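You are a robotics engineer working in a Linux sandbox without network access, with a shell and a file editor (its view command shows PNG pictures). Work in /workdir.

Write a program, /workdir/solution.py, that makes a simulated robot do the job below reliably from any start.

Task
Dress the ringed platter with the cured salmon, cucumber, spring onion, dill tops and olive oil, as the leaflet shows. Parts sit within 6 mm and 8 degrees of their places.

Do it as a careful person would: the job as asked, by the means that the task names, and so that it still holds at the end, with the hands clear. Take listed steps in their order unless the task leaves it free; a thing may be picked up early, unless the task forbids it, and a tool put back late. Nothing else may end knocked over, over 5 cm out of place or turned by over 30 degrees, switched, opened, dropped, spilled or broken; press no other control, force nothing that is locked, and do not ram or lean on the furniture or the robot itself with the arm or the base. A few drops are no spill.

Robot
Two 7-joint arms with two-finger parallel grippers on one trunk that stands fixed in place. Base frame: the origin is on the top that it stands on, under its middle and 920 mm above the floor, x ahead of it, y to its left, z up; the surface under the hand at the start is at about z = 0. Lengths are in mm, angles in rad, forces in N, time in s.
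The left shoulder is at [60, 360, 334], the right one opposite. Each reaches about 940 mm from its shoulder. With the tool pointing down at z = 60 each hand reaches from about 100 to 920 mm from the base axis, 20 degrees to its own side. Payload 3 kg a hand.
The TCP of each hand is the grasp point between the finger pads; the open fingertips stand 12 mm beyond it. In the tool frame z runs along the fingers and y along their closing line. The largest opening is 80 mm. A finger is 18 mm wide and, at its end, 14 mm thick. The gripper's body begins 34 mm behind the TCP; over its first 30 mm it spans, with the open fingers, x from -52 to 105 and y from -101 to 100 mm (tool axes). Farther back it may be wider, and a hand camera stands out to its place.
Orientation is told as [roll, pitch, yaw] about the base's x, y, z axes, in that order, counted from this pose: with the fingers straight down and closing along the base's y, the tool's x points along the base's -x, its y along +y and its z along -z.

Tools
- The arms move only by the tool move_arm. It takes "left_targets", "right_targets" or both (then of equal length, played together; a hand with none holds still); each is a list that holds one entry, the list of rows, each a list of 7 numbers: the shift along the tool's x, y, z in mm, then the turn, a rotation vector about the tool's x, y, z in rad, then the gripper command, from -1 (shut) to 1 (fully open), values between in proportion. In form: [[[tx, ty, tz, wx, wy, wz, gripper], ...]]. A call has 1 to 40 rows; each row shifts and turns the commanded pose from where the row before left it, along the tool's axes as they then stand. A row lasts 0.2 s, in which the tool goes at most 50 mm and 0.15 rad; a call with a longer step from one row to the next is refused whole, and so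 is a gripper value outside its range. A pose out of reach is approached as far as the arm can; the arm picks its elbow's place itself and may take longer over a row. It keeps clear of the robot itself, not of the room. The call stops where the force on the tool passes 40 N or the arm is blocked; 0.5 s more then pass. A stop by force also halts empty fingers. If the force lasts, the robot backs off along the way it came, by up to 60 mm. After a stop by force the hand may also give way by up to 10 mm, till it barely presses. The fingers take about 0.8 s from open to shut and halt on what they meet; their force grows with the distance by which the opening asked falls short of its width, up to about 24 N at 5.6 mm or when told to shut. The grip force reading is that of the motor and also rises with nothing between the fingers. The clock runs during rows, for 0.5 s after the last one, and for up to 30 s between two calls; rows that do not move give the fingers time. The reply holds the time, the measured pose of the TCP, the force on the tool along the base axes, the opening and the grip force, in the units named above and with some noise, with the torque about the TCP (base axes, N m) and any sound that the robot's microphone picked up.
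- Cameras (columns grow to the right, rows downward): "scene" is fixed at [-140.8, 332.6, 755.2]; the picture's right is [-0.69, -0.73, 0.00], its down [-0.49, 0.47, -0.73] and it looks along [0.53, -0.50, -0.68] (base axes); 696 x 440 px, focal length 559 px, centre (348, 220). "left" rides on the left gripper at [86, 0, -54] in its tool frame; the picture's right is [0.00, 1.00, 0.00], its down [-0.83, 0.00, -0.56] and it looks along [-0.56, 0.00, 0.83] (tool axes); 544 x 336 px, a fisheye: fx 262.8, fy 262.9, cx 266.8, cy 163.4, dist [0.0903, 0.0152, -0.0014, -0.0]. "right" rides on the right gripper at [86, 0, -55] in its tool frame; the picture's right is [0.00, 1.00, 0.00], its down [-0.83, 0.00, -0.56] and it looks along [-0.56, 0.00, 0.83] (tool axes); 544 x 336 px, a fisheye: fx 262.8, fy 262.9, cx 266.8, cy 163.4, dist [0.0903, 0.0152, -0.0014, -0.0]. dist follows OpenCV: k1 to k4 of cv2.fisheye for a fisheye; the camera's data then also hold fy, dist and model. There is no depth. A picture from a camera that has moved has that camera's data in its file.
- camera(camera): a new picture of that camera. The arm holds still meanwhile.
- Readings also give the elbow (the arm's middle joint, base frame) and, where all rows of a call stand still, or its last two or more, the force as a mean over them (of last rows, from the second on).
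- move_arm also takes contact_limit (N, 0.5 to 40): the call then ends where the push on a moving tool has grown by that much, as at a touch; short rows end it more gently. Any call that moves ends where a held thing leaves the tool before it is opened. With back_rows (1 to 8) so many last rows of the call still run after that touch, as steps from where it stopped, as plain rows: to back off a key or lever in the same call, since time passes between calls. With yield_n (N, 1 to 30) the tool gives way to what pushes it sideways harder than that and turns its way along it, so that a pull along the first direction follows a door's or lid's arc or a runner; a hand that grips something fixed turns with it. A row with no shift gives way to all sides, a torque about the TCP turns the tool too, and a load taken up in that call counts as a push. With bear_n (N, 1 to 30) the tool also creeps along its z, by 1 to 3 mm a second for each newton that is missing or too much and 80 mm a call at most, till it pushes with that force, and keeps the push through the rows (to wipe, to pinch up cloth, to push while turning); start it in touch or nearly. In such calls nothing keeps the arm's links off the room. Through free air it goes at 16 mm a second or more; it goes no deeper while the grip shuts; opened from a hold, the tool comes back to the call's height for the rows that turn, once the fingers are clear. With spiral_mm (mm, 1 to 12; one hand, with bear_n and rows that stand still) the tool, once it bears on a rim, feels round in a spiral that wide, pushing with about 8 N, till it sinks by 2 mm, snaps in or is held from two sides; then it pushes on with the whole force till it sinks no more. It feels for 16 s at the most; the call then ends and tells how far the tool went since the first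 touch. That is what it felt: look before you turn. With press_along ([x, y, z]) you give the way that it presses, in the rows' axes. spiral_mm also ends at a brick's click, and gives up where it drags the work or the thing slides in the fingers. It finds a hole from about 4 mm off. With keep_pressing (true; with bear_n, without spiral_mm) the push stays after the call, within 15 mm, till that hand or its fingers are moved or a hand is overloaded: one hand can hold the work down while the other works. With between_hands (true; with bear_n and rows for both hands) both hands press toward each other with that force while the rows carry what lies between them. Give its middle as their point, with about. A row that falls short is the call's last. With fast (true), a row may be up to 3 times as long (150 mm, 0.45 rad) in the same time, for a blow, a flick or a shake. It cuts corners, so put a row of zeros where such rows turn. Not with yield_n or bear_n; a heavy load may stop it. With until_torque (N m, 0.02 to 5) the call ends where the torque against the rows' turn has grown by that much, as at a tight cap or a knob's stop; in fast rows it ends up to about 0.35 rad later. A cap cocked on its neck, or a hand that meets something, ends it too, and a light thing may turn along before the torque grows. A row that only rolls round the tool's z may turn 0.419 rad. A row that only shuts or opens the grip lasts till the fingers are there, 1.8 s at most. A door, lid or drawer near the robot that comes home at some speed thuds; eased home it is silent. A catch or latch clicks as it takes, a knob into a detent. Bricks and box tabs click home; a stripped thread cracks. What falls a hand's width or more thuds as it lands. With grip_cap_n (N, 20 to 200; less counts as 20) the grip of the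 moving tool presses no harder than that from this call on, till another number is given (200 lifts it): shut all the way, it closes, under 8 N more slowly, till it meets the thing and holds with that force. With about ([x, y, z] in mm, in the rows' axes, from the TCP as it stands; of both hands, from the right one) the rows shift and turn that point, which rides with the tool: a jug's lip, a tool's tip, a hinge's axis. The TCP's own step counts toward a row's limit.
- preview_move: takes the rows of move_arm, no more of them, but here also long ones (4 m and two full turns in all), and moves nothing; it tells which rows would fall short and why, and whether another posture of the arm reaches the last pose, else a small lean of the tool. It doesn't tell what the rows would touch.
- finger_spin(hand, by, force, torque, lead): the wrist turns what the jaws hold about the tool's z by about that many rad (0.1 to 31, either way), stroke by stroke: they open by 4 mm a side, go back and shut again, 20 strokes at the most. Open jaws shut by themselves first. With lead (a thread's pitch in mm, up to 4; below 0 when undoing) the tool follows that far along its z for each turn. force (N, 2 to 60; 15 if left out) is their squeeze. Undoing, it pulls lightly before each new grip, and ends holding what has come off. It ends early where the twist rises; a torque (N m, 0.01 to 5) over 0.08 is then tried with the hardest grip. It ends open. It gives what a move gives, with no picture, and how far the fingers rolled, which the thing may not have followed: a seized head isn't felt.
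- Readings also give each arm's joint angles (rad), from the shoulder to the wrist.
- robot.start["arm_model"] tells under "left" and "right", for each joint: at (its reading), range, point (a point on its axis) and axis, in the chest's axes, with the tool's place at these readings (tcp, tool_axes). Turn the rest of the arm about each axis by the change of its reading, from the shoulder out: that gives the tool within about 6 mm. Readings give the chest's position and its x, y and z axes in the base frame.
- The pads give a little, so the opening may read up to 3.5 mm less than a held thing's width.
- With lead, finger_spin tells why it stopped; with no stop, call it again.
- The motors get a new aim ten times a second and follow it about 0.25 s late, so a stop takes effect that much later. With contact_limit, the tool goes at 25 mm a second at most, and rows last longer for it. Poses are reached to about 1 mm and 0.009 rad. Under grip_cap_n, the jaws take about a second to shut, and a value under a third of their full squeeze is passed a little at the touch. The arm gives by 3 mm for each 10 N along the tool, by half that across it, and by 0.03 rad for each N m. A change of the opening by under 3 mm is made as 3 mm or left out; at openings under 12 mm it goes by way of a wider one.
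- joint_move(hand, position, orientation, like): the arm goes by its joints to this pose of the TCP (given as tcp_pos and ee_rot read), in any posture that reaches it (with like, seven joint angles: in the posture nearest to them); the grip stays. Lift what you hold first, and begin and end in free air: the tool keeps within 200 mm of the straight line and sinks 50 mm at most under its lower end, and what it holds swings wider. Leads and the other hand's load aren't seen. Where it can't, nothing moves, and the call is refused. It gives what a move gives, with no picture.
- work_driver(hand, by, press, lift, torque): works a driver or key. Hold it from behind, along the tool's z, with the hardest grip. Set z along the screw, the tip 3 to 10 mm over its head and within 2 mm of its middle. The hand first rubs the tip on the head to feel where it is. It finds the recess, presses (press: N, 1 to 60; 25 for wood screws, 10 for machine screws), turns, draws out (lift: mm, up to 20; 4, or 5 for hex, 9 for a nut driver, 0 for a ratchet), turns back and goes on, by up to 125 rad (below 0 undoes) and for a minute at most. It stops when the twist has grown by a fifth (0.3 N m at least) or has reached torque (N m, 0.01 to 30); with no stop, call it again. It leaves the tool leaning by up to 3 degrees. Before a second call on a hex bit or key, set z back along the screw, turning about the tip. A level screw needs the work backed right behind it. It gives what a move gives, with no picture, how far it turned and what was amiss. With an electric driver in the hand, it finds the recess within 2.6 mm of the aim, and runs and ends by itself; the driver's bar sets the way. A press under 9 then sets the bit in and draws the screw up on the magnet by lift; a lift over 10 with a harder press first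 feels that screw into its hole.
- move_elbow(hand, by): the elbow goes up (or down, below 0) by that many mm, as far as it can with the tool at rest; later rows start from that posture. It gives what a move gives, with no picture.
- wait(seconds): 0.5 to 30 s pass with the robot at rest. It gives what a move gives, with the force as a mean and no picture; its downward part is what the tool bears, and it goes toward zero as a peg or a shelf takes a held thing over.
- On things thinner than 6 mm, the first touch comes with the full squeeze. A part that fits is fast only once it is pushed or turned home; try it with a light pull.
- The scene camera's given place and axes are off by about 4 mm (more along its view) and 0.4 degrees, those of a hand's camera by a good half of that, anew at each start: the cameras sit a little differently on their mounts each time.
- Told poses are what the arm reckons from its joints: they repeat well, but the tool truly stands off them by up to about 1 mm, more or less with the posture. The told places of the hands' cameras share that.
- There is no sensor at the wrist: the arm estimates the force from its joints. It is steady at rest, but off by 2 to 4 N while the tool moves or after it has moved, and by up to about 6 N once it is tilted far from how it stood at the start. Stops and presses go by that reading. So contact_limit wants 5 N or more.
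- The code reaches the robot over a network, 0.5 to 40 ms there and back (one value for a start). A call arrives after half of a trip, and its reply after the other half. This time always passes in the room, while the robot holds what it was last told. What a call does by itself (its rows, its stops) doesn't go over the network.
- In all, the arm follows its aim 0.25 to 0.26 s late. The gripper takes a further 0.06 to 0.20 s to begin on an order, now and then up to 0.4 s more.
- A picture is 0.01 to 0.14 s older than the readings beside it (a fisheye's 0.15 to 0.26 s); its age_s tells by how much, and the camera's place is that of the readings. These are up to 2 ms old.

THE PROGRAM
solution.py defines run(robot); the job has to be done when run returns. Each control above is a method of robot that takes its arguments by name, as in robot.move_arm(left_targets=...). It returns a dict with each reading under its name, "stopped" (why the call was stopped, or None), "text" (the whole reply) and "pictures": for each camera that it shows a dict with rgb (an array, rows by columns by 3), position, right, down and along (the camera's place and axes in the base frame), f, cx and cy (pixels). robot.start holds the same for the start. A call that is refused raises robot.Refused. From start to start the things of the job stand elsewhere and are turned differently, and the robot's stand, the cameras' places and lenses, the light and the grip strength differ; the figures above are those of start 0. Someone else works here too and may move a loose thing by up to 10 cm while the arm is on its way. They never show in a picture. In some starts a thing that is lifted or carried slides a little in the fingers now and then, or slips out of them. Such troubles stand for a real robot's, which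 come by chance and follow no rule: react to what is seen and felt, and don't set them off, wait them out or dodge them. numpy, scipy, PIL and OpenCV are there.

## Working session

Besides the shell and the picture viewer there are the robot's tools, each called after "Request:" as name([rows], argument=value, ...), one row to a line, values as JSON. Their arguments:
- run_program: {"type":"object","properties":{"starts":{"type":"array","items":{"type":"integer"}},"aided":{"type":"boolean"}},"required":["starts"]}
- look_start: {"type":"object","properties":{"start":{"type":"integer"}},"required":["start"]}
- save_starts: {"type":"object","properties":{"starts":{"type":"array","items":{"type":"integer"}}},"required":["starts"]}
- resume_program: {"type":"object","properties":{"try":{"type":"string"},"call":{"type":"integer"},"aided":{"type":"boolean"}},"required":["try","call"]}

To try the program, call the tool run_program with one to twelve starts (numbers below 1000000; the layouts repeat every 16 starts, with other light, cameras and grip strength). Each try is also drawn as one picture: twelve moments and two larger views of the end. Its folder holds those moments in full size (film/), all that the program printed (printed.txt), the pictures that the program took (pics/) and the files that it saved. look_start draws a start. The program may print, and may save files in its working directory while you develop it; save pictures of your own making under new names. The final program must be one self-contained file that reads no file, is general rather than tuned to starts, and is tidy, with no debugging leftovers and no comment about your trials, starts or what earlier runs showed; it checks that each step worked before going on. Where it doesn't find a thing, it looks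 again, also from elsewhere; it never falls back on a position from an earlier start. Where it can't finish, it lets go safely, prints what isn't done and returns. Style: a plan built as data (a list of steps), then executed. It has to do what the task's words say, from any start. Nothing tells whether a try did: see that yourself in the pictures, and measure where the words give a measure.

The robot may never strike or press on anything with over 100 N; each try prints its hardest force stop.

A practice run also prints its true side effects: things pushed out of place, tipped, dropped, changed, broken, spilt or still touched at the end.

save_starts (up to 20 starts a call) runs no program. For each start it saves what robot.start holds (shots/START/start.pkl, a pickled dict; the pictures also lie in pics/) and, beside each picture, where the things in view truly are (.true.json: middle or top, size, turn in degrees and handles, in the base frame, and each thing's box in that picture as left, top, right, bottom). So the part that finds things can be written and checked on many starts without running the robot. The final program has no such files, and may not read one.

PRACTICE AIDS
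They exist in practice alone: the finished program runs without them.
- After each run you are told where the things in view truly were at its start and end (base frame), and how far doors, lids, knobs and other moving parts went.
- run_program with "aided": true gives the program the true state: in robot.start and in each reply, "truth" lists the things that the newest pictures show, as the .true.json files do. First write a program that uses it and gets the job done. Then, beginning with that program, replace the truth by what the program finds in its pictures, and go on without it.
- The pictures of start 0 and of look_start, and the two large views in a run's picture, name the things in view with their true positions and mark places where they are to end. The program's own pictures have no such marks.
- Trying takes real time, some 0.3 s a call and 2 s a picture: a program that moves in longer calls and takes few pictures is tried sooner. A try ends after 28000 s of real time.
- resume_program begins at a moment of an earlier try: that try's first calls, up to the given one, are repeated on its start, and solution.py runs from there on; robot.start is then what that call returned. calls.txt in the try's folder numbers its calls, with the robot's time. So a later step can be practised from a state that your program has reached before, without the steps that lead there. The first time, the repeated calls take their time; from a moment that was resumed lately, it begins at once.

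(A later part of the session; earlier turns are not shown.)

Request:
run_program(starts=[189,190,191,193,195,196,197,198,200,202], aided=true)

```text
start 189: the program ran to its end; ended at 1859 s after 1361 calls; force stops 0; side effects: none; picture: runs/060_start189/film.png
truly, at the start (base frame, mm): ringed platter middle [350.0, -120.0, 7.0], turned -90.0 degrees; cucumber cup middle [212.0, 159.0, 21.0], turned -90.0 degrees; salmon roll middle [183.0, -313.0, 23.0], turned -119.0 degrees; dill top middle [596.0, 86.0, 6.0], turned 79.0 degrees; cucumber ribbon curl middle [420.0, 134.0, 14.0], turned 51.0 degrees; spring onion brush middle [495.0, 138.0, 37.0], turned -90.0 degrees; cucumber cup middle [212.0, 95.0, 21.0], turned -65.0 degrees; salmon roll middle [426.0, -305.0, 15.0], turned 102.0 degrees; dill top middle [339.0, 148.0, 6.0], turned 43.0 degrees; cucumber ribbon curl middle [394.0, 53.0, 14.0], turned -173.0 degrees; spring onion brush middle [495.0, 74.0, 37.0], turned -90.0 degrees; cucumber cup middle [189.0, -72.0, 13.0], turned -80.0 degrees; salmon roll middle [512.0, -102.0, 15.0], turned 33.0 degrees; dill top middle [612.0, 193.0, 6.0], turned 138.0 degrees; cucumber ribbon curl middle [320.0, 43.0, 18.0], turned -99.0 degrees; spring onion brush middle [495.0, 10.0, 37.0], turned -90.0 degrees
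truly, at the end (base frame, mm): ringed platter middle [350.0, -120.0, 7.0], turned -90.0 degrees; cucumber cup middle [316.0, -180.0, 22.0], turned -125.0 degrees; salmon roll middle [314.0, -181.0, 33.0], turned -175.0 degrees; dill top middle [416.0, -115.0, 54.0], turned 175.0 degrees; cucumber ribbon curl middle [385.0, -180.0, 23.0], turned 40.0 degrees; spring onion brush middle [384.0, -180.0, 41.0], turned -123.0 degrees; cucumber cup middle [318.0, -64.0, 22.0], turned -60.0 degrees; salmon roll middle [317.0, -66.0, 33.0], turned 130.0 degrees; dill top middle [314.0, -62.0, 54.0], turned -143.0 degrees; cucumber ribbon curl middle [383.0, -62.0, 23.0], turned -154.0 degrees; spring onion brush middle [281.0, -120.0, 41.0], turned -90.0 degrees; cucumber cup middle [416.0, -120.0, 22.0], turned -128.0 degrees; salmon roll middle [414.0, -120.0, 33.0], turned 62.0 degrees; dill top middle [315.0, -175.0, 53.0], turned 142.0 degrees; cucumber ribbon curl middle [281.0, -120.0, 23.0], turned 90.0 degrees; spring onion brush middle [383.0, -62.0, 41.0], turned -83.0 degrees
Still leaning: the dill top on ring 1
Still leaning: the dill top on ring 3
Still leaning: the dill top on ring 5
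249 views 2067 s

start 190: the program ran to its end; ended at 1985 s after 1462 calls; force stops 0; side effects: none; picture: runs/060_start190/film.png
truly, at the start (base frame, mm): ringed platter middle [350.0, -170.0, 7.0], turned -90.0 degrees; cucumber cup middle [212.0, 109.0, 21.0], turned -90.0 degrees; salmon roll middle [171.0, -335.0, 15.0], turned 32.0 degrees; dill top middle [537.0, 42.0, 6.0], turned -31.0 degrees; cucumber ribbon curl middle [273.0, 109.0, 22.0], turned -90.0 degrees; spring onion brush middle [495.0, 88.0, 37.0], turned -90.0 degrees; cucumber cup middle [176.0, -6.0, 21.0], turned 72.0 degrees; salmon roll middle [180.0, -445.0, 15.0], turned 158.0 degrees; dill top middle [680.0, 84.0, 6.0], turned -67.0 degrees; cucumber ribbon curl middle [321.0, 10.0, 18.0], turned -15.0 degrees; spring onion brush middle [495.0, 24.0, 37.0], turned -90.0 degrees; cucumber cup middle [411.0, 39.0, 13.0], turned -31.0 degrees; salmon roll middle [360.0, -433.0, 23.0], turned -172.0 degrees; dill top middle [454.0, 135.0, 6.0], turned 173.0 degrees; cucumber ribbon curl middle [178.0, -157.0, 14.0], turned -107.0 degrees; spring onion brush middle [495.0, -40.0, 37.0], turned -90.0 degrees
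truly, at the end (base frame, mm): ringed platter middle [350.0, -170.0, 7.0], turned -90.0 degrees; cucumber cup middle [314.0, -231.0, 22.0], turned 25.0 degrees; salmon roll middle [316.0, -116.0, 33.0], turned 73.0 degrees; dill top middle [418.0, -165.0, 54.0], turned 179.0 degrees; cucumber ribbon curl middle [383.0, -230.0, 23.0], turned -122.0 degrees; spring onion brush middle [384.0, -230.0, 41.0], turned -117.0 degrees; cucumber cup middle [316.0, -114.0, 22.0], turned 4.0 degrees; salmon roll middle [313.0, -232.0, 33.0], turned 37.0 degrees; dill top middle [309.0, -227.0, 53.0], turned -167.0 degrees; cucumber ribbon curl middle [385.0, -111.0, 23.0], turned -1.0 degrees; spring onion brush middle [283.0, -170.0, 41.0], turned 80.0 degrees; cucumber cup middle [418.0, -169.0, 22.0], turned -29.0 degrees; salmon roll middle [417.0, -168.0, 33.0], turned -114.0 degrees; dill top middle [314.0, -112.0, 54.0], turned -137.0 degrees; cucumber ribbon curl middle [283.0, -170.0, 23.0], turned -86.0 degrees; spring onion brush middle [385.0, -112.0, 41.0], turned -95.0 degrees
the cucumber cup on ring 3: the right arm stopped (right hand): the held thing left the tool; the commanded pose is now the measured one
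the cucumber cup on ring 5: the cucumber cup is not where it was
the salmon roll on ring 5: the right arm refused a move: it found no way there; nothing moved
269 views 2094 s

start 191: the program ran to its end; ended at 1960 s after 1467 calls; force stops 0; side effects: none; picture: runs/060_start191/film.png
truly, at the start (base frame, mm): ringed platter middle [350.0, -120.0, 7.0], turned -90.0 degrees; cucumber cup middle [212.0, 159.0, 21.0], turned -90.0 degrees; salmon roll middle [489.0, -283.0, 15.0], turned -1.0 degrees; dill top middle [593.0, 116.0, 6.0], turned 75.0 degrees; cucumber ribbon curl middle [280.0, 130.0, 22.0], turned -177.0 degrees; spring onion brush middle [498.0, 138.0, 37.0], turned -89.0 degrees; cucumber cup middle [386.0, 153.0, 13.0], turned 90.0 degrees; salmon roll middle [260.0, -343.0, 23.0], turned -169.0 degrees; dill top middle [397.0, 70.0, 6.0], turned 69.0 degrees; cucumber ribbon curl middle [180.0, -173.0, 14.0], turned 61.0 degrees; spring onion brush middle [499.0, 74.0, 37.0], turned -89.0 degrees; cucumber cup middle [187.0, 45.0, 21.0], turned 44.0 degrees; salmon roll middle [444.0, -300.0, 15.0], turned 175.0 degrees; dill top middle [525.0, -221.0, 6.0], turned -118.0 degrees; cucumber ribbon curl middle [312.0, 47.0, 20.0], turned -11.0 degrees; spring onion brush middle [501.0, 10.0, 37.0], turned -89.0 degrees
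truly, at the end (base frame, mm): ringed platter middle [350.0, -120.0, 7.0], turned -90.0 degrees; cucumber cup middle [316.0, -182.0, 22.0], turned -145.0 degrees; salmon roll middle [417.0, -114.0, 33.0], turned 17.0 degrees; dill top middle [311.0, -179.0, 53.0], turned -157.0 degrees; cucumber ribbon curl middle [383.0, -178.0, 23.0], turned 128.0 degrees; spring onion brush middle [383.0, -178.0, 41.0], turned -108.0 degrees; cucumber cup middle [416.0, -117.0, 22.0], turned 58.0 degrees; salmon roll middle [315.0, -183.0, 33.0], turned -67.0 degrees; dill top middle [316.0, -68.0, 54.0], turned -126.0 degrees; cucumber ribbon curl middle [282.0, -120.0, 23.0], turned -110.0 degrees; spring onion brush middle [282.0, -119.0, 41.0], turned -88.0 degrees; cucumber cup middle [316.0, -65.0, 22.0], turned -60.0 degrees; salmon roll middle [316.0, -66.0, 33.0], turned -146.0 degrees; dill top middle [418.0, -112.0, 54.0], turned 180.0 degrees; cucumber ribbon curl middle [385.0, -63.0, 23.0], turned 52.0 degrees; spring onion brush middle [386.0, -63.0, 41.0], turned -94.0 degrees
the olive oil dish on the middle ring: the olive oil dish is not where it was
Still leaning: the dill top on ring 5
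282 views 2061 s

start 193: the program ran to its end; ended at 1636 s after 1214 calls; force stops 0; side effects: none; picture: runs/060_start193/film.png
truly, at the start (base frame, mm): ringed platter middle [350.0, -120.0, 7.0], turned -90.0 degrees; cucumber cup middle [175.0, -95.0, 13.0], turned -100.0 degrees; salmon roll middle [248.0, -438.0, 15.0], turned 76.0 degrees; dill top middle [548.0, 189.0, 6.0], turned 168.0 degrees; cucumber ribbon curl middle [273.0, 159.0, 22.0], turned -90.0 degrees; spring onion brush middle [495.0, 138.0, 37.0], turned -90.0 degrees; cucumber cup middle [190.0, 149.0, 21.0], turned -101.0 degrees; salmon roll middle [203.0, -200.0, 15.0], turned -179.0 degrees; dill top middle [393.0, 139.0, 6.0], turned 6.0 degrees; cucumber ribbon curl middle [337.0, 94.0, 14.0], turned -174.0 degrees; spring onion brush middle [495.0, 74.0, 37.0], turned -90.0 degrees; cucumber cup middle [420.0, 41.0, 13.0], turned -56.0 degrees; salmon roll middle [242.0, -323.0, 23.0], turned -83.0 degrees; dill top middle [512.0, -203.0, 6.0], turned -102.0 degrees; cucumber ribbon curl middle [378.0, -281.0, 22.0], turned 80.0 degrees; spring onion brush middle [495.0, 10.0, 37.0], turned -90.0 degrees
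truly, at the end (base frame, mm): ringed platter middle [350.0, -120.0, 7.0], turned -90.0 degrees; cucumber cup middle [315.0, -64.0, 22.0], turned -179.0 degrees; salmon roll middle [313.0, -183.0, 33.0], turned 108.0 degrees; dill top middle [309.0, -178.0, 53.0], turned -160.0 degrees; cucumber ribbon curl middle [384.0, -179.0, 23.0], turned -135.0 degrees; spring onion brush middle [385.0, -179.0, 41.0], turned -104.0 degrees; cucumber cup middle [315.0, -182.0, 22.0], turned -149.0 degrees; salmon roll middle [417.0, -120.0, 33.0], turned -133.0 degrees; dill top middle [313.0, -67.0, 54.0], turned -144.0 degrees; cucumber ribbon curl middle [384.0, -62.0, 23.0], turned 170.0 degrees; spring onion brush middle [282.0, -121.0, 41.0], turned -111.0 degrees; cucumber cup middle [418.0, -120.0, 22.0], turned -73.0 degrees; salmon roll middle [314.0, -66.0, 33.0], turned 161.0 degrees; dill top middle [413.0, -116.0, 54.0], turned 160.0 degrees; cucumber ribbon curl middle [281.0, -121.0, 23.0], turned 71.0 degrees; spring onion brush middle [384.0, -60.0, 41.0], turned -88.0 degrees
Still leaning: the dill top on ring 5
237 views 1805 s

start 195: the program ran to its end; ended at 1735 s after 1294 calls; force stops 0; side effects: none; picture: runs/060_start195/film.png
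truly, at the start (base frame, mm): ringed platter middle [346.0, -125.0, 7.0], turned -90.0 degrees; cucumber cup middle [424.0, 61.0, 13.0], turned 153.0 degrees; salmon roll middle [481.0, -317.0, 15.0], turned -171.0 degrees; dill top middle [588.0, 167.0, 6.0], turned -166.0 degrees; cucumber ribbon curl middle [432.0, 153.0, 14.0], turned -95.0 degrees; spring onion brush middle [495.0, 138.0, 37.0], turned -90.0 degrees; cucumber cup middle [212.0, 95.0, 21.0], turned -65.0 degrees; salmon roll middle [235.0, -407.0, 23.0], turned 20.0 degrees; dill top middle [360.0, 98.0, 6.0], turned -152.0 degrees; cucumber ribbon curl middle [313.0, 158.0, 19.0], turned -178.0 degrees; spring onion brush middle [495.0, 74.0, 37.0], turned -90.0 degrees; cucumber cup middle [212.0, 31.0, 21.0], turned -40.0 degrees; salmon roll middle [316.0, -367.0, 23.0], turned -130.0 degrees; dill top middle [356.0, 30.0, 6.0], turned -147.0 degrees; cucumber ribbon curl middle [175.0, -90.0, 14.0], turned -85.0 degrees; spring onion brush middle [495.0, 10.0, 37.0], turned -90.0 degrees
truly, at the end (base frame, mm): ringed platter middle [346.0, -125.0, 7.0], turned -90.0 degrees; cucumber cup middle [412.0, -125.0, 22.0], turned 169.0 degrees; salmon roll middle [411.0, -125.0, 33.0], turned -146.0 degrees; dill top middle [309.0, -186.0, 54.0], turned -160.0 degrees; cucumber ribbon curl middle [380.0, -183.0, 23.0], turned -111.0 degrees; spring onion brush middle [380.0, -182.0, 41.0], turned -128.0 degrees; cucumber cup middle [314.0, -184.0, 22.0], turned 6.0 degrees; salmon roll middle [312.0, -185.0, 33.0], turned 109.0 degrees; dill top middle [312.0, -69.0, 54.0], turned -128.0 degrees; cucumber ribbon curl middle [277.0, -125.0, 23.0], turned 106.0 degrees; spring onion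 brush middle [278.0, -125.0, 41.0], turned -59.0 degrees; cucumber cup middle [312.0, -69.0, 22.0], turned -84.0 degrees; salmon roll middle [313.0, -70.0, 33.0], turned 150.0 degrees; dill top middle [412.0, -123.0, 54.0], turned -180.0 degrees; cucumber ribbon curl middle [380.0, -66.0, 23.0], turned -145.0 degrees; spring onion brush middle [380.0, -65.0, 41.0], turned -80.0 degrees
the cucumber cup on ring 5: the right arm stopped (right hand): the held thing left the tool; the commanded pose is now the measured one
Still leaning: the dill top on ring 1
Still leaning: the dill top on ring 3
250 views 1895 s

start 196: the program ran to its end; ended at 2059 s after 1539 calls; force stops 0; side effects: none; picture: runs/060_start196/film.png
truly, at the start (base frame, mm): ringed platter middle [350.0, -120.0, 7.0], turned -90.0 degrees; cucumber cup middle [212.0, 159.0, 21.0], turned -90.0 degrees; dill top middle [630.0, 136.0, 6.0], turned -85.0 degrees; cucumber ribbon curl middle [379.0, 66.0, 14.0], turned -179.0 degrees; spring onion brush middle [495.0, 138.0, 37.0], turned -90.0 degrees; cucumber cup middle [212.0, 95.0, 21.0], turned -65.0 degrees; salmon roll middle [184.0, -403.0, 15.0], turned 93.0 degrees; dill top middle [518.0, -60.0, 6.0], turned 107.0 degrees; cucumber ribbon curl middle [189.0, -140.0, 14.0], turned -68.0 degrees; spring onion brush middle [495.0, 74.0, 37.0], turned -90.0 degrees; cucumber cup middle [183.0, 3.0, 21.0], turned -160.0 degrees; salmon roll middle [271.0, -439.0, 15.0], turned 116.0 degrees; dill top middle [442.0, 192.0, 6.0], turned -34.0 degrees; cucumber ribbon curl middle [311.0, 50.0, 20.0], turned -58.0 degrees; spring onion brush middle [495.0, 10.0, 37.0], turned -90.0 degrees; olive oil dish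 middle [460.0, -323.0, 14.0], turned -127.0 degrees
truly, at the end (base frame, mm): ringed platter middle [350.0, -120.0, 7.0], turned -90.0 degrees; cucumber cup middle [415.0, -120.0, 22.0], turned -135.0 degrees; salmon roll middle [414.0, -118.0, 33.0], turned -2.0 degrees; dill top middle [315.0, -180.0, 54.0], turned -170.0 degrees; cucumber ribbon curl middle [383.0, -62.0, 23.0], turned -153.0 degrees; spring onion brush middle [386.0, -178.0, 41.0], turned -105.0 degrees; cucumber cup middle [315.0, -64.0, 22.0], turned -41.0 degrees; salmon roll middle [314.0, -65.0, 33.0], turned 90.0 degrees; dill top middle [414.0, -115.0, 54.0], turned -141.0 degrees; cucumber ribbon curl middle [283.0, -121.0, 23.0], turned 150.0 degrees; spring onion brush middle [282.0, -121.0, 41.0], turned -84.0 degrees; cucumber cup middle [319.0, -179.0, 22.0], turned 107.0 degrees; salmon roll middle [318.0, -179.0, 33.0], turned -149.0 degrees; dill top middle [312.0, -62.0, 54.0], turned -125.0 degrees; cucumber ribbon curl middle [385.0, -179.0, 23.0], turned 128.0 degrees; spring onion brush middle [383.0, -61.0, 41.0], turned -79.0 degrees
the cucumber cup on ring 1: the cucumber cup is not where it was
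Still leaning: the dill top on ring 3
282 views 2208 s

start 197: the program ran to its end; ended at 1785 s after 1325 calls; force stops 0; side effects: none; picture: runs/060_start197/film.png
truly, at the start (base frame, mm): ringed platter middle [350.0, -120.0, 7.0], turned -90.0 degrees; cucumber cup middle [364.0, 144.0, 13.0], turned 175.0 degrees; salmon roll middle [179.0, -99.0, 15.0], turned 8.0 degrees; dill top middle [428.0, 149.0, 6.0], turned -105.0 degrees; cucumber ribbon curl middle [409.0, 71.0, 14.0], turned 41.0 degrees; spring onion brush middle [495.0, 138.0, 37.0], turned -90.0 degrees; cucumber cup middle [191.0, 129.0, 21.0], turned 127.0 degrees; salmon roll middle [176.0, -186.0, 15.0], turned -40.0 degrees; dill top middle [591.0, 118.0, 6.0], turned 120.0 degrees; cucumber ribbon curl middle [273.0, 95.0, 22.0], turned -20.0 degrees; spring onion brush middle [495.0, 74.0, 37.0], turned -90.0 degrees; cucumber cup middle [212.0, 31.0, 21.0], turned -40.0 degrees; salmon roll middle [514.0, -209.0, 15.0], turned 169.0 degrees; dill top middle [443.0, -309.0, 6.0], turned -94.0 degrees; cucumber ribbon curl middle [273.0, 31.0, 22.0], turned 50.0 degrees; spring onion brush middle [495.0, 10.0, 37.0], turned -90.0 degrees
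truly, at the end (base frame, mm): ringed platter middle [350.0, -120.0, 7.0], turned -90.0 degrees; cucumber cup middle [314.0, -64.0, 22.0], turned -150.0 degrees; salmon roll middle [313.0, -66.0, 33.0], turned 21.0 degrees; dill top middle [308.0, -62.0, 53.0], turned -140.0 degrees; cucumber ribbon curl middle [384.0, -62.0, 23.0], turned 91.0 degrees; spring onion brush middle [384.0, -178.0, 41.0], turned -96.0 degrees; cucumber cup middle [316.0, -182.0, 22.0], turned 77.0 degrees; salmon roll middle [315.0, -183.0, 33.0], turned -10.0 degrees; dill top middle [312.0, -178.0, 53.0], turned -158.0 degrees; cucumber ribbon curl middle [384.0, -178.0, 23.0], turned -78.0 degrees; spring onion brush middle [283.0, -121.0, 41.0], turned -79.0 degrees; cucumber cup middle [419.0, -120.0, 22.0], turned -81.0 degrees; salmon roll middle [419.0, -121.0, 33.0], turned -167.0 degrees; dill top middle [415.0, -117.0, 54.0], turned 166.0 degrees; cucumber ribbon curl middle [282.0, -120.0, 23.0], turned -5.0 degrees; spring onion brush middle [384.0, -61.0, 41.0], turned -101.0 degrees
Still leaning: the dill top on ring 3
Still leaning: the dill top on ring 5
241 views 2018 s

start 198: the program ran to its end; ended at 1995 s after 1504 calls; force stops 0; side effects: none; picture: runs/060_start198/film.png
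truly, at the start (base frame, mm): ringed platter middle [350.0, -320.0, 7.0], turned -90.0 degrees; cucumber cup middle [193.0, -296.0, 13.0], turned -80.0 degrees; salmon roll middle [304.0, -565.0, 23.0], turned 128.0 degrees; dill top middle [425.0, -144.0, 6.0], turned -48.0 degrees; cucumber ribbon curl middle [357.0, -138.0, 14.0], turned -79.0 degrees; spring onion brush middle [509.0, -48.0, 37.0], turned -89.0 degrees; cucumber cup middle [173.0, -83.0, 19.0], turned 103.0 degrees; salmon roll middle [186.0, -406.0, 15.0], turned -117.0 degrees; dill top middle [433.0, -51.0, 6.0], turned 95.0 degrees; cucumber ribbon curl middle [342.0, -58.0, 14.0], turned 106.0 degrees; spring onion brush middle [510.0, -112.0, 37.0], turned -89.0 degrees; cucumber cup middle [174.0, -162.0, 20.0], turned -74.0 degrees; salmon roll middle [495.0, -596.0, 15.0], turned -75.0 degrees; dill top middle [527.0, -269.0, 6.0], turned 154.0 degrees; cucumber ribbon curl middle [273.0, -169.0, 22.0], turned 50.0 degrees; spring onion brush middle [511.0, -176.0, 37.0], turned -89.0 degrees
truly, at the end (base frame, mm): ringed platter middle [350.0, -320.0, 7.0], turned -90.0 degrees; cucumber cup middle [318.0, -379.0, 22.0], turned -77.0 degrees; salmon roll middle [315.0, -266.0, 33.0], turned 18.0 degrees; dill top middle [312.0, -261.0, 54.0], turned -140.0 degrees; cucumber ribbon curl middle [384.0, -262.0, 23.0], turned -117.0 degrees; spring onion brush middle [384.0, -380.0, 41.0], turned -121.0 degrees; cucumber cup middle [316.0, -264.0, 22.0], turned 92.0 degrees; salmon roll middle [413.0, -320.0, 33.0], turned -79.0 degrees; dill top middle [314.0, -378.0, 54.0], turned 159.0 degrees; cucumber ribbon curl middle [383.0, -379.0, 23.0], turned 87.0 degrees; spring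 onion brush middle [284.0, -321.0, 41.0], turned 119.0 degrees; cucumber cup middle [415.0, -320.0, 22.0], turned -63.0 degrees; salmon roll middle [316.0, -378.0, 33.0], turned 160.0 degrees; dill top middle [413.0, -320.0, 54.0], turned -126.0 degrees; cucumber ribbon curl middle [283.0, -321.0, 23.0], turned 63.0 degrees; spring onion brush middle [384.0, -262.0, 41.0], turned -91.0 degrees
the cucumber cup on ring 1: the right arm refused a move: it found no way there; nothing moved
the cucumber cup on ring 5: the right arm refused a move: it found no way there; nothing moved
the cucumber cup on ring 5: the right arm stopped (right hand): the held thing left the tool; the commanded pose is now the measured one
261 views 2240 s

start 200: the program ran to its end; ended at 1896 s after 1394 calls; force stops 0; side effects: none; picture: runs/060_start200/film.png
truly, at the start (base frame, mm): ringed platter middle [350.0, -170.0, 7.0], turned -90.0 degrees; cucumber cup middle [203.0, 76.0, 21.0], turned 11.0 degrees; salmon roll middle [191.0, -461.0, 19.0], turned -120.0 degrees; dill top middle [512.0, -97.0, 6.0], turned 22.0 degrees; cucumber ribbon curl middle [620.0, 89.0, 14.0], turned 120.0 degrees; spring onion brush middle [498.0, 112.0, 37.0], turned -88.0 degrees; cucumber cup middle [425.0, -1.0, 13.0], turned 41.0 degrees; salmon roll middle [510.0, -307.0, 15.0], turned 73.0 degrees; dill top middle [391.0, 90.0, 6.0], turned 115.0 degrees; cucumber ribbon curl middle [304.0, 36.0, 22.0], turned -94.0 degrees; spring onion brush middle [500.0, 48.0, 37.0], turned -88.0 degrees; cucumber cup middle [175.0, -147.0, 13.0], turned -26.0 degrees; salmon roll middle [454.0, -426.0, 15.0], turned 60.0 degrees; dill top middle [501.0, -185.0, 6.0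], turned -20.0 degrees; cucumber ribbon curl middle [188.0, -270.0, 14.0], turned -155.0 degrees; spring onion brush middle [503.0, -16.0, 37.0], turned -88.0 degrees
truly, at the end (base frame, mm): ringed platter middle [350.0, -170.0, 7.0], turned -90.0 degrees; cucumber cup middle [316.0, -232.0, 22.0], turned 141.0 degrees; salmon roll middle [316.0, -233.0, 33.0], turned -153.0 degrees; dill top middle [312.0, -112.0, 54.0], turned -116.0 degrees; cucumber ribbon curl middle [385.0, -229.0, 23.0], turned 163.0 degrees; spring onion brush middle [386.0, -228.0, 41.0], turned -113.0 degrees; cucumber cup middle [415.0, -170.0, 22.0], turned 32.0 degrees; salmon roll middle [413.0, -169.0, 33.0], turned 109.0 degrees; dill top middle [313.0, -227.0, 53.0], turned -169.0 degrees; cucumber ribbon curl middle [383.0, -111.0, 23.0], turned -79.0 degrees; spring onion brush middle [281.0, -171.0, 41.0], turned 81.0 degrees; cucumber cup middle [315.0, -114.0, 22.0], turned 52.0 degrees; salmon roll middle [314.0, -115.0, 33.0], turned 109.0 degrees; dill top middle [415.0, -167.0, 54.0], turned 179.0 degrees; cucumber ribbon curl middle [282.0, -170.0, 23.0], turned 17.0 degrees; spring onion brush middle [383.0, -110.0, 41.0], turned -75.0 degrees
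Still leaning: the dill top on ring 1
Still leaning: the dill top on ring 3
Still leaning: the dill top on ring 5
253 views 2074 s

start 202: the program ran to its end; ended at 1932 s after 1388 calls; force stops 0; side effects: none; picture: runs/060_start202/film.png
truly, at the start (base frame, mm): ringed platter middle [350.0, -120.0, 7.0], turned -90.0 degrees; cucumber cup middle [269.0, 145.0, 21.0], turned 144.0 degrees; salmon roll middle [500.0, -215.0, 15.0], turned -93.0 degrees; dill top middle [624.0, 143.0, 6.0], turned -67.0 degrees; cucumber ribbon curl middle [348.0, 132.0, 14.0], turned 114.0 degrees; spring onion brush middle [506.0, 143.0, 37.0], turned -88.0 degrees; cucumber cup middle [168.0, 8.0, 18.0], turned 116.0 degrees; salmon roll middle [354.0, -317.0, 23.0], turned 174.0 degrees; dill top middle [418.0, 125.0, 6.0], turned 13.0 degrees; cucumber ribbon curl middle [516.0, -99.0, 14.0], turned 142.0 degrees; spring onion brush middle [509.0, 79.0, 37.0], turned -88.0 degrees; cucumber cup middle [186.0, -146.0, 13.0], turned -37.0 degrees; salmon roll middle [490.0, -288.0, 15.0], turned -11.0 degrees; dill top middle [403.0, 64.0, 6.0], turned -83.0 degrees; cucumber ribbon curl middle [271.0, 55.0, 22.0], turned 34.0 degrees; spring onion brush middle [511.0, 15.0, 37.0], turned -88.0 degrees
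truly, at the end (base frame, mm): ringed platter middle [350.0, -120.0, 7.0], turned -90.0 degrees; cucumber cup middle [318.0, -64.0, 22.0], turned 122.0 degrees; salmon roll middle [419.0, -119.0, 33.0], turned -73.0 degrees; dill top middle [312.0, -179.0, 53.0], turned -159.0 degrees; cucumber ribbon curl middle [383.0, -179.0, 23.0], turned 87.0 degrees; spring onion brush middle [384.0, -179.0, 41.0], turned -112.0 degrees; cucumber cup middle [420.0, -119.0, 22.0], turned 166.0 degrees; salmon roll middle [319.0, -65.0, 33.0], turned -162.0 degrees; dill top middle [315.0, -61.0, 53.0], turned -151.0 degrees; cucumber ribbon curl middle [384.0, -62.0, 23.0], turned -135.0 degrees; spring onion brush middle [282.0, -120.0, 41.0], turned -77.0 degrees; cucumber cup middle [316.0, -182.0, 22.0], turned -119.0 degrees; salmon roll middle [315.0, -184.0, 33.0], turned 17.0 degrees; dill top middle [415.0, -119.0, 54.0], turned 179.0 degrees; cucumber ribbon curl middle [283.0, -120.0, 23.0], turned -29.0 degrees; spring onion brush middle [383.0, -63.0, 41.0], turned -71.0 degrees
the cucumber cup on ring 3: the cucumber cup is not where it was
Still leaning: the dill top on ring 3
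Still leaning: the dill top on ring 5
266 views 2168 s
```

```bash
cd /workdir/dev; cat s5.py; python3 s5.py 060; grep -hE "FORCED|after|nudge|plan |setback|squeeze|Still" ../runs/060_start189/dev.txt | sed -n '/FORCED/,$p' | cut -c1-170 | head -70
```

```text
"compact event string of the dill steps"
import re,glob,sys
for f in sorted(glob.glob(f'/workdir/runs/{sys.argv[1]}*/dev.txt')):
    on=False;out=[];last=None;sq=''
    for l in open(f):
        l=re.sub(r' +',' ',l).replace('[ ','[').replace(' ]',']');v=l.split()[1] if len(l.split())>1 else ''
        if ' == ' in l:
            on='dill' in l
            if on and l[-2]!=last: out.append('\n  #'+l[-2]);last=l[-2]
            if not on and last: out.append('\n  #'+l.split('== the')[1].strip())
        if not on: continue
        if m:=re.search(r'squeeze ask (\S+) gap (\S+) F (\S+)',l): sq=f'{float(m[2]):.0f}/{float(m[3]):.0f}';continue
        if sq: out.append(sq);sq=''
        if m:=re.search(r'plan (\w)\w+ (\w{4})\w* cost \S+ lean (\S+) axis (\S+) h (\S+)',l): out.append(f"{v}:{'S' if m[2]=='Seat' else 'o'}{m[3]},{m[4]}")
        if 'setback in nudge' in l: out.append('<'+l.split('nudge')[1][:26]+'>')
        if 'FORCED' in l: out.append('F')
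        if m:=re.search(r'PRINT.*?: (.*)',l): out.append('<'+next((k for k in ('slipped','shifted','not sit','nothing','stopped','no hand','left the','not where','met some','cannot set','to be seen') if k in m[1]),m[1][:30])+'>')
        if m:=re.search(r'after (.*)',l): out.append('=>'+re.sub(r'\[.*?\] z\d+','',m[1].split(' s T')[0]).replace('d T','T').replace('  ',' '))
    print(f.split('/')[-2],' '.join(out).replace(' <not sit>','!'))
060_start189 
  #1 v164:o35,107 26/3 v168:S36,-42 31/2 F =>T8 m13.9 v178:o56,56 26/3 =>T9 m15.9 v182:o56,56 28/1 27/1 =>T8 m15.0 v186:o56,56 28/1 26/3 =>T9 m10.7 <the dill top on ring 1> 
  #3 v196:S41,-36 30/3 F =>T7 m12.2 v206:o60,60 26/2 =>T9 m17.6 v210:o60,60 26/3 =>T9 m18.5 v214:o60,60 27/1 27/1 =>T6 m18.0 <the dill top on ring 3> 
  #5 v224:S36,-42 30/3 F =>T9 m10.9 v234:o68,68 26/3 =>T5 m13.4 v238:o68,68 26/2 =>T5 m12.5 v242:o68,68 28/1 26/2 =>T8 m16.5 <the dill top on ring 5>
060_start190 
  #1 v188:o13,90 3/2 v192:S36,-42 30/2 F =>T8 m7.4 v202:o60,60 26/3 =>T9 m6.3 
  #3 v212:S35,-42 30/4 F =>T9 m14.1 v222:o60,60 28/1 27/2 =>T8 m14.1 v226:o60,60 28/2 =>T9 m13.3 v230:o60,60 27/2 =>T9 m15.4 <the dill top on ring 3> 
  #5 v240:o-16,-92 32/2 v244:S30,-48 30/2 F =>T8 m14.1 v254:o68,68 27/2 =>T9 m12.1 v258:o60,60 27/2 =>T9 m10.5 v262:o60,60 28/2 =>T9 m10.2 <the dill top on ring 5>
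060_start191 
  #1 v197:S24,-54 30/6 F =>T9 m12.4 v207:o56,56 26/3 =>T8 m11.3 v211:o56,56 27/0 27/1 26/2 =>T9 m12.4 v215:o56,56 26/4 =>T9 m4.1 
  #3 v225:S30,-48 30/5 F =>T8 m12.3 v235:o60,60 26/3 =>T7 m12.4 v239:o60,60 26/2 =>T8 m9.9 v243:o60,60 26/2 =>T7 m5.3 
  #5 v253:o-16,-88 26/3 v257:S36,-42 30/5 F =>T9 m12.3 v267:o68,68 26/3 =>T5 m7.1 v271:o68,68 26/3 =>T9 m12.5 v275:o68,68 26/2 =>T9 m10.7 <the dill top on ring 5>
060_start193 
  #1 v164:S24,-54 30/6 F =>T8 m10.3 v174:o56,56 < the fingers met something> =>T7 m6.0 
  #3 v184:S36,-42 30/3 F =>T7 m11.1 v194:o60,60 26/2 =>T8 m11.9 v198:o60,60 26/3 =>T8 m10.0 v202:o60,60 27/0 27/1 25/3 =>T7 m6.6 
  #5 v212:S30,-48 30/3 F =>T6 m13.5 v222:o60,60 28/1 27/1 26/3 =>T9 m17.9 v226:o60,60 28/1 27/2 =>T8 m16.5 v230:o60,60 26/3 =>T9 m14.7 <the dill top on ring 5>
060_start195 
  #1 v177:S24,-54 30/4 F =>T8 m11.2 v187:o52,52 26/2 =>T7 m9.7 v191:o56,56 26/3 =>T8 m10.7 v195:o56,56 28/2 =>T9 m11.7 <the dill top on ring 1> 
  #3 v205:S37,-42 30/3 F =>T9 m13.5 v215:o60,60 26/6 =>T9 m16.5 v219:o60,60 27/2 =>T9 m14.6 v223:o60,60 27/2 =>T8 m11.7 <the dill top on ring 3> 
  #5 v233:S35,-42 30/3 F =>T9 m16.1 v243:o68,68 26/5 =>T7 m3.7
060_start196 
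  #1 v197:o-8,-85 28/5 v201:S35,-42 30/4 F =>T9 m11.8 v211:o56,56 27/2 =>T9 m8.5 v215:o60,60 26/3 =>T9 m10.3 v219:o60,60 26/2 =>T9 m6.5 
  #3 v229:o0,74 26/5 v233:S48,-30 30/3 F =>T6 m9.7 v243:o60,60 25/2 =>T9 m14.0 v247:o60,60 25/3 =>T9 m15.2 v251:o60,60 27/2 =>T9 m13.2 <the dill top on ring 3> 
  #5 v261:o-24,-97 33/3 v265:S41,-36 31/2 F =>T9 m11.7 v275:o60,60 27/3 =>T7 m2.7
060_start197 
  #1 v164:S25,-54 30/3 F =>T6 m7.2 v174:o56,56 25/3 =>T9 m8.9 v178:o60,60 26/2 =>T3 m3.4 
  #3 v188:S37,-42 30/5 F =>T9 m13.0 v198:o60,60 25/2 =>T8 m13.8 v202:o60,60 25/1 =>T9 m13.4 v206:o60,60 25/2 =>T8 m13.8 <the dill top on ring 3> 
  #5 v216:S36,-42 30/2 F =>T7 m12.3 v226:o68,68 26/3 =>T9 m11.6 v230:o68,68 27/1 =>T8 m10.4 v234:o68,68 26/3 =>T8 m10.4 <the dill top on ring 5>
060_start198 
  #1 v183:o24,97 26/3 v187:S24,-54 31/3 F =>T9 m12.1 v197:o52,52 27/2 =>T9 m12.9 v201:o52,52 27/2 =>T8 m12.8 v205:o52,52 26/2 =>T8 m11.0 <the dill top on ring 1> 
  #3 v215:S29,-48 31/2 F =>T9 m17.5 v226:o60,60 27/2 =>T9 m14.2 v230:o60,60 25/3 =>T9 m12.0 v234:o60,60 25/2 =>T9 m12.9 <the dill top on ring 3> 
  #5 v244:S24,-54 31/2 F =>T8 m9.8 v254:o68,68 25/2 =>T6 m4.1
060_start200 
  #1 v164:o0,75 32/3 v168:S36,-42 30/3 F =>T9 m14.0 v178:o56,56 26/3 =>T8 m13.6 v182:o60,60 27/1 25/3 =>T9 m13.9 v186:o60,60 27/2 =>T9 m14.1 <the dill top on ring 1> 
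  #3 v196:o-0,-76 32/3 v200:S48,-30 30/5 F =>T8 m12.3 v210:o60,60 26/3 =>T9 m13.4 v214:o60,60 26/4 =>T8 m14.4 v218:o60,60 27/1 25/5 =>T9 m15.8 <the dill top on ring 3> 
  #5 v228:S35,-42 30/3 F =>T9 m13.8 v238:o68,68 26/2 =>T9 m13.2 v242:o68,68 26/4 =>T8 m13.7 v246:o68,68 27/1 27/1 =>T9 m14.7 <the dill top on ring 5>
060_start202 
  #1 v193:S24,-54 30/3 F =>T6 m5.4 
  #3 v209:S34,-42 30/3 F =>T9 m13.2 v219:o60,60 26/2 =>T6 m17.0 v223:o60,60 25/3 =>T7 m16.2 v227:o60,60 25/1 =>T9 m19.7 <the dill top on ring 3> 
  #5 v237:o-16,-91 32/3 v241:S29,-48 30/6 F =>T9 m17.1 v251:o68,68 26/1 24/3 =>T8 m12.9 v255:o68,68 25/2 =>T9 m11.8 v259:o68,68 25/3 =>T8 m12.1 <the dill top on ring 5>
  1145 v175 FORCED
  1186 v178 after d T8 [-3.  -3.3] z54 m13.9 s T0 [-2.6 -1.9] z33 True
  1186 v178 nudge [ 2.3 -0.6  9.7]
  1186 v178 plan right NoneType cost 5.5 lean 56 axis 56 h 34 off 4 w 28.0
  1204 v179 squeeze ask 27.7 gap 27.5 F 0.4
  1206 v179 squeeze ask 27.2 gap 26.2 F 2.9
  1233 v182 after d T9 [ 0.7 -5.7] z54 m15.9 s T0 [ 0.5 -1.3] z33 True
  1233 v182 nudge [2.6 1.  9.6]
  1233 v182 plan right NoneType cost 5.5 lean 56 axis 56 h 34 off 4 w 28.0
  1249 v183 squeeze ask 27.7 gap 28.1 F 1.0
  1252 v183 squeeze ask 27.3 gap 27.4 F 1.3
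  1279 v186 after d T8 [ 2.5 -4.7] z54 m15.0 s T0 [1.7 0.6] z33 True
  1279 v186 nudge [2.5 0.7 9.7]
  1279 v186 plan right NoneType cost 5.5 lean 56 axis 56 h 34 off 4 w 28.0
  1295 v187 squeeze ask 27.7 gap 27.9 F 1.3
  1297 v187 squeeze ask 27.3 gap 27.2 F 1.2
  1299 v187 squeeze ask 27.0 gap 25.8 F 2.9
  1323 v190 after d T9 [ 4.2 -3.7] z54 m10.7 s T0 [3.4 1.6] z33 True
  1323 v190 PRINT Still leaning: the dill top on ring 1
  1348 v196 plan right Seat cost 3.4 lean 41 axis -36 h 58 off 4 w 32.8
  1366 v197 squeeze ask 31.8 gap 31.6 F 0.1
  1368 v197 squeeze ask 31.2 gap 31.6 F 0.1
  1369 v197 squeeze ask 30.7 gap 30.9 F 0.0
  1371 v197 squeeze ask 30.1 gap 30.4 F 2.4
  1373 v197 squeeze ask 29.7 gap 30.3 F 3.0
  1405 v203 FORCED
  1434 v206 after d T7 [-3.6 -1.8] z54 m12.2 s T0 [-3.3  0.2] z33 True
  1434 v206 nudge [1.4 1.5 9.8]
  1434 v206 plan right NoneType cost 4.5 lean 60 axis 60 h 34 off 4 w 28.0
  1452 v207 squeeze ask 27.7 gap 27.7 F 0.9
  1454 v207 squeeze ask 27.3 gap 25.8 F 2.4
  1479 v210 after d T9 [ 1.1 -3.7] z54 m17.6 s T0 [-0.9  1.8] z33 True
  1479 v210 nudge [-0.   3.   9.5]
  1479 v210 plan right NoneType cost 4.6 lean 60 axis 60 h 34 off 4 w 28.0
  1498 v211 squeeze ask 27.7 gap 27.5 F 0.3
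  1500 v211 squeeze ask 27.2 gap 25.7 F 2.8
  1525 v214 after d T9 [ 1.5 -1.7] z54 m18.5 s T0 [-0.6  3.7] z33 True
  1525 v214 nudge [0.  3.2 9.5]
  1525 v214 plan right NoneType cost 4.5 lean 60 axis 60 h 34 off 4 w 28.0
  1548 v215 squeeze ask 27.7 gap 28.1 F 0.0
  1550 v215 squeeze ask 27.2 gap 27.4 F 1.1
  1552 v215 squeeze ask 26.9 gap 26.7 F 1.3
  1576 v218 after d T6 [1.8 0.3] z54 m18.0 s T0 [-0.4  4.7] z33 True
  1576 v218 PRINT Still leaning: the dill top on ring 3
  1605 v224 plan left Seat cost 2.6 lean 36 axis -42 h 58 off 4 w 32.8
  1622 v225 squeeze ask 31.8 gap 31.6 F 0.1
  1623 v225 squeeze ask 31.2 gap 31.6 F 0.0
  1625 v225 squeeze ask 30.7 gap 30.9 F 0.8
  1627 v225 squeeze ask 30.3 gap 30.4 F 1.8
  1629 v225 squeeze ask 29.9 gap 30.3 F 3.4
  1662 v231 FORCED
  1700 v234 after d T9 [-0.7 -3.4] z54 m10.9 s T0 [-0.5 -1.2] z33 True
  1700 v234 nudge [ 1.7 -0.8  9.8]
  1700 v234 plan right NoneType cost 5.6 lean 68 axis 68 h 34 off 6 w 28.0
  1721 v235 squeeze ask 27.7 gap 26.2 F 2.6
  1746 v238 after d T5 [ 6. -4.] z54 m13.4 s T0 [1.4 0. ] z33 True
  1746 v238 nudge [1.2 2.  9.7]
  1746 v238 plan right NoneType cost 5.5 lean 68 axis 68 h 34 off 6 w 28.0
  1766 v239 squeeze ask 27.7 gap 26.4 F 2.5
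  1791 v242 after d T5 [ 4.3 -2.9] z54 m12.5 s T0 [-0.3  1.1] z33 True
  1791 v242 nudge [1.3 1.7 9.8]
  1791 v242 plan right NoneType cost 5.4 lean 68 axis 68 h 34 off 6 w 28.0
  1811 v243 squeeze ask 27.7 gap 27.9 F 0.8
  1813 v243 squeeze ask 27.3 gap 27.2 F 1.0
  1815 v243 squeeze ask 27.0 gap 25.3 F 6.9
  1818 v243 squeeze ask 27.8 gap 26.4 F 2.5
  1842 v246 after d T8 [ 4.  -1.5] z53 m16.5 s T0 [-0.6  2.4] z33 True
  1842 v246 PRINT Still leaning: the dill top on ring 5
```

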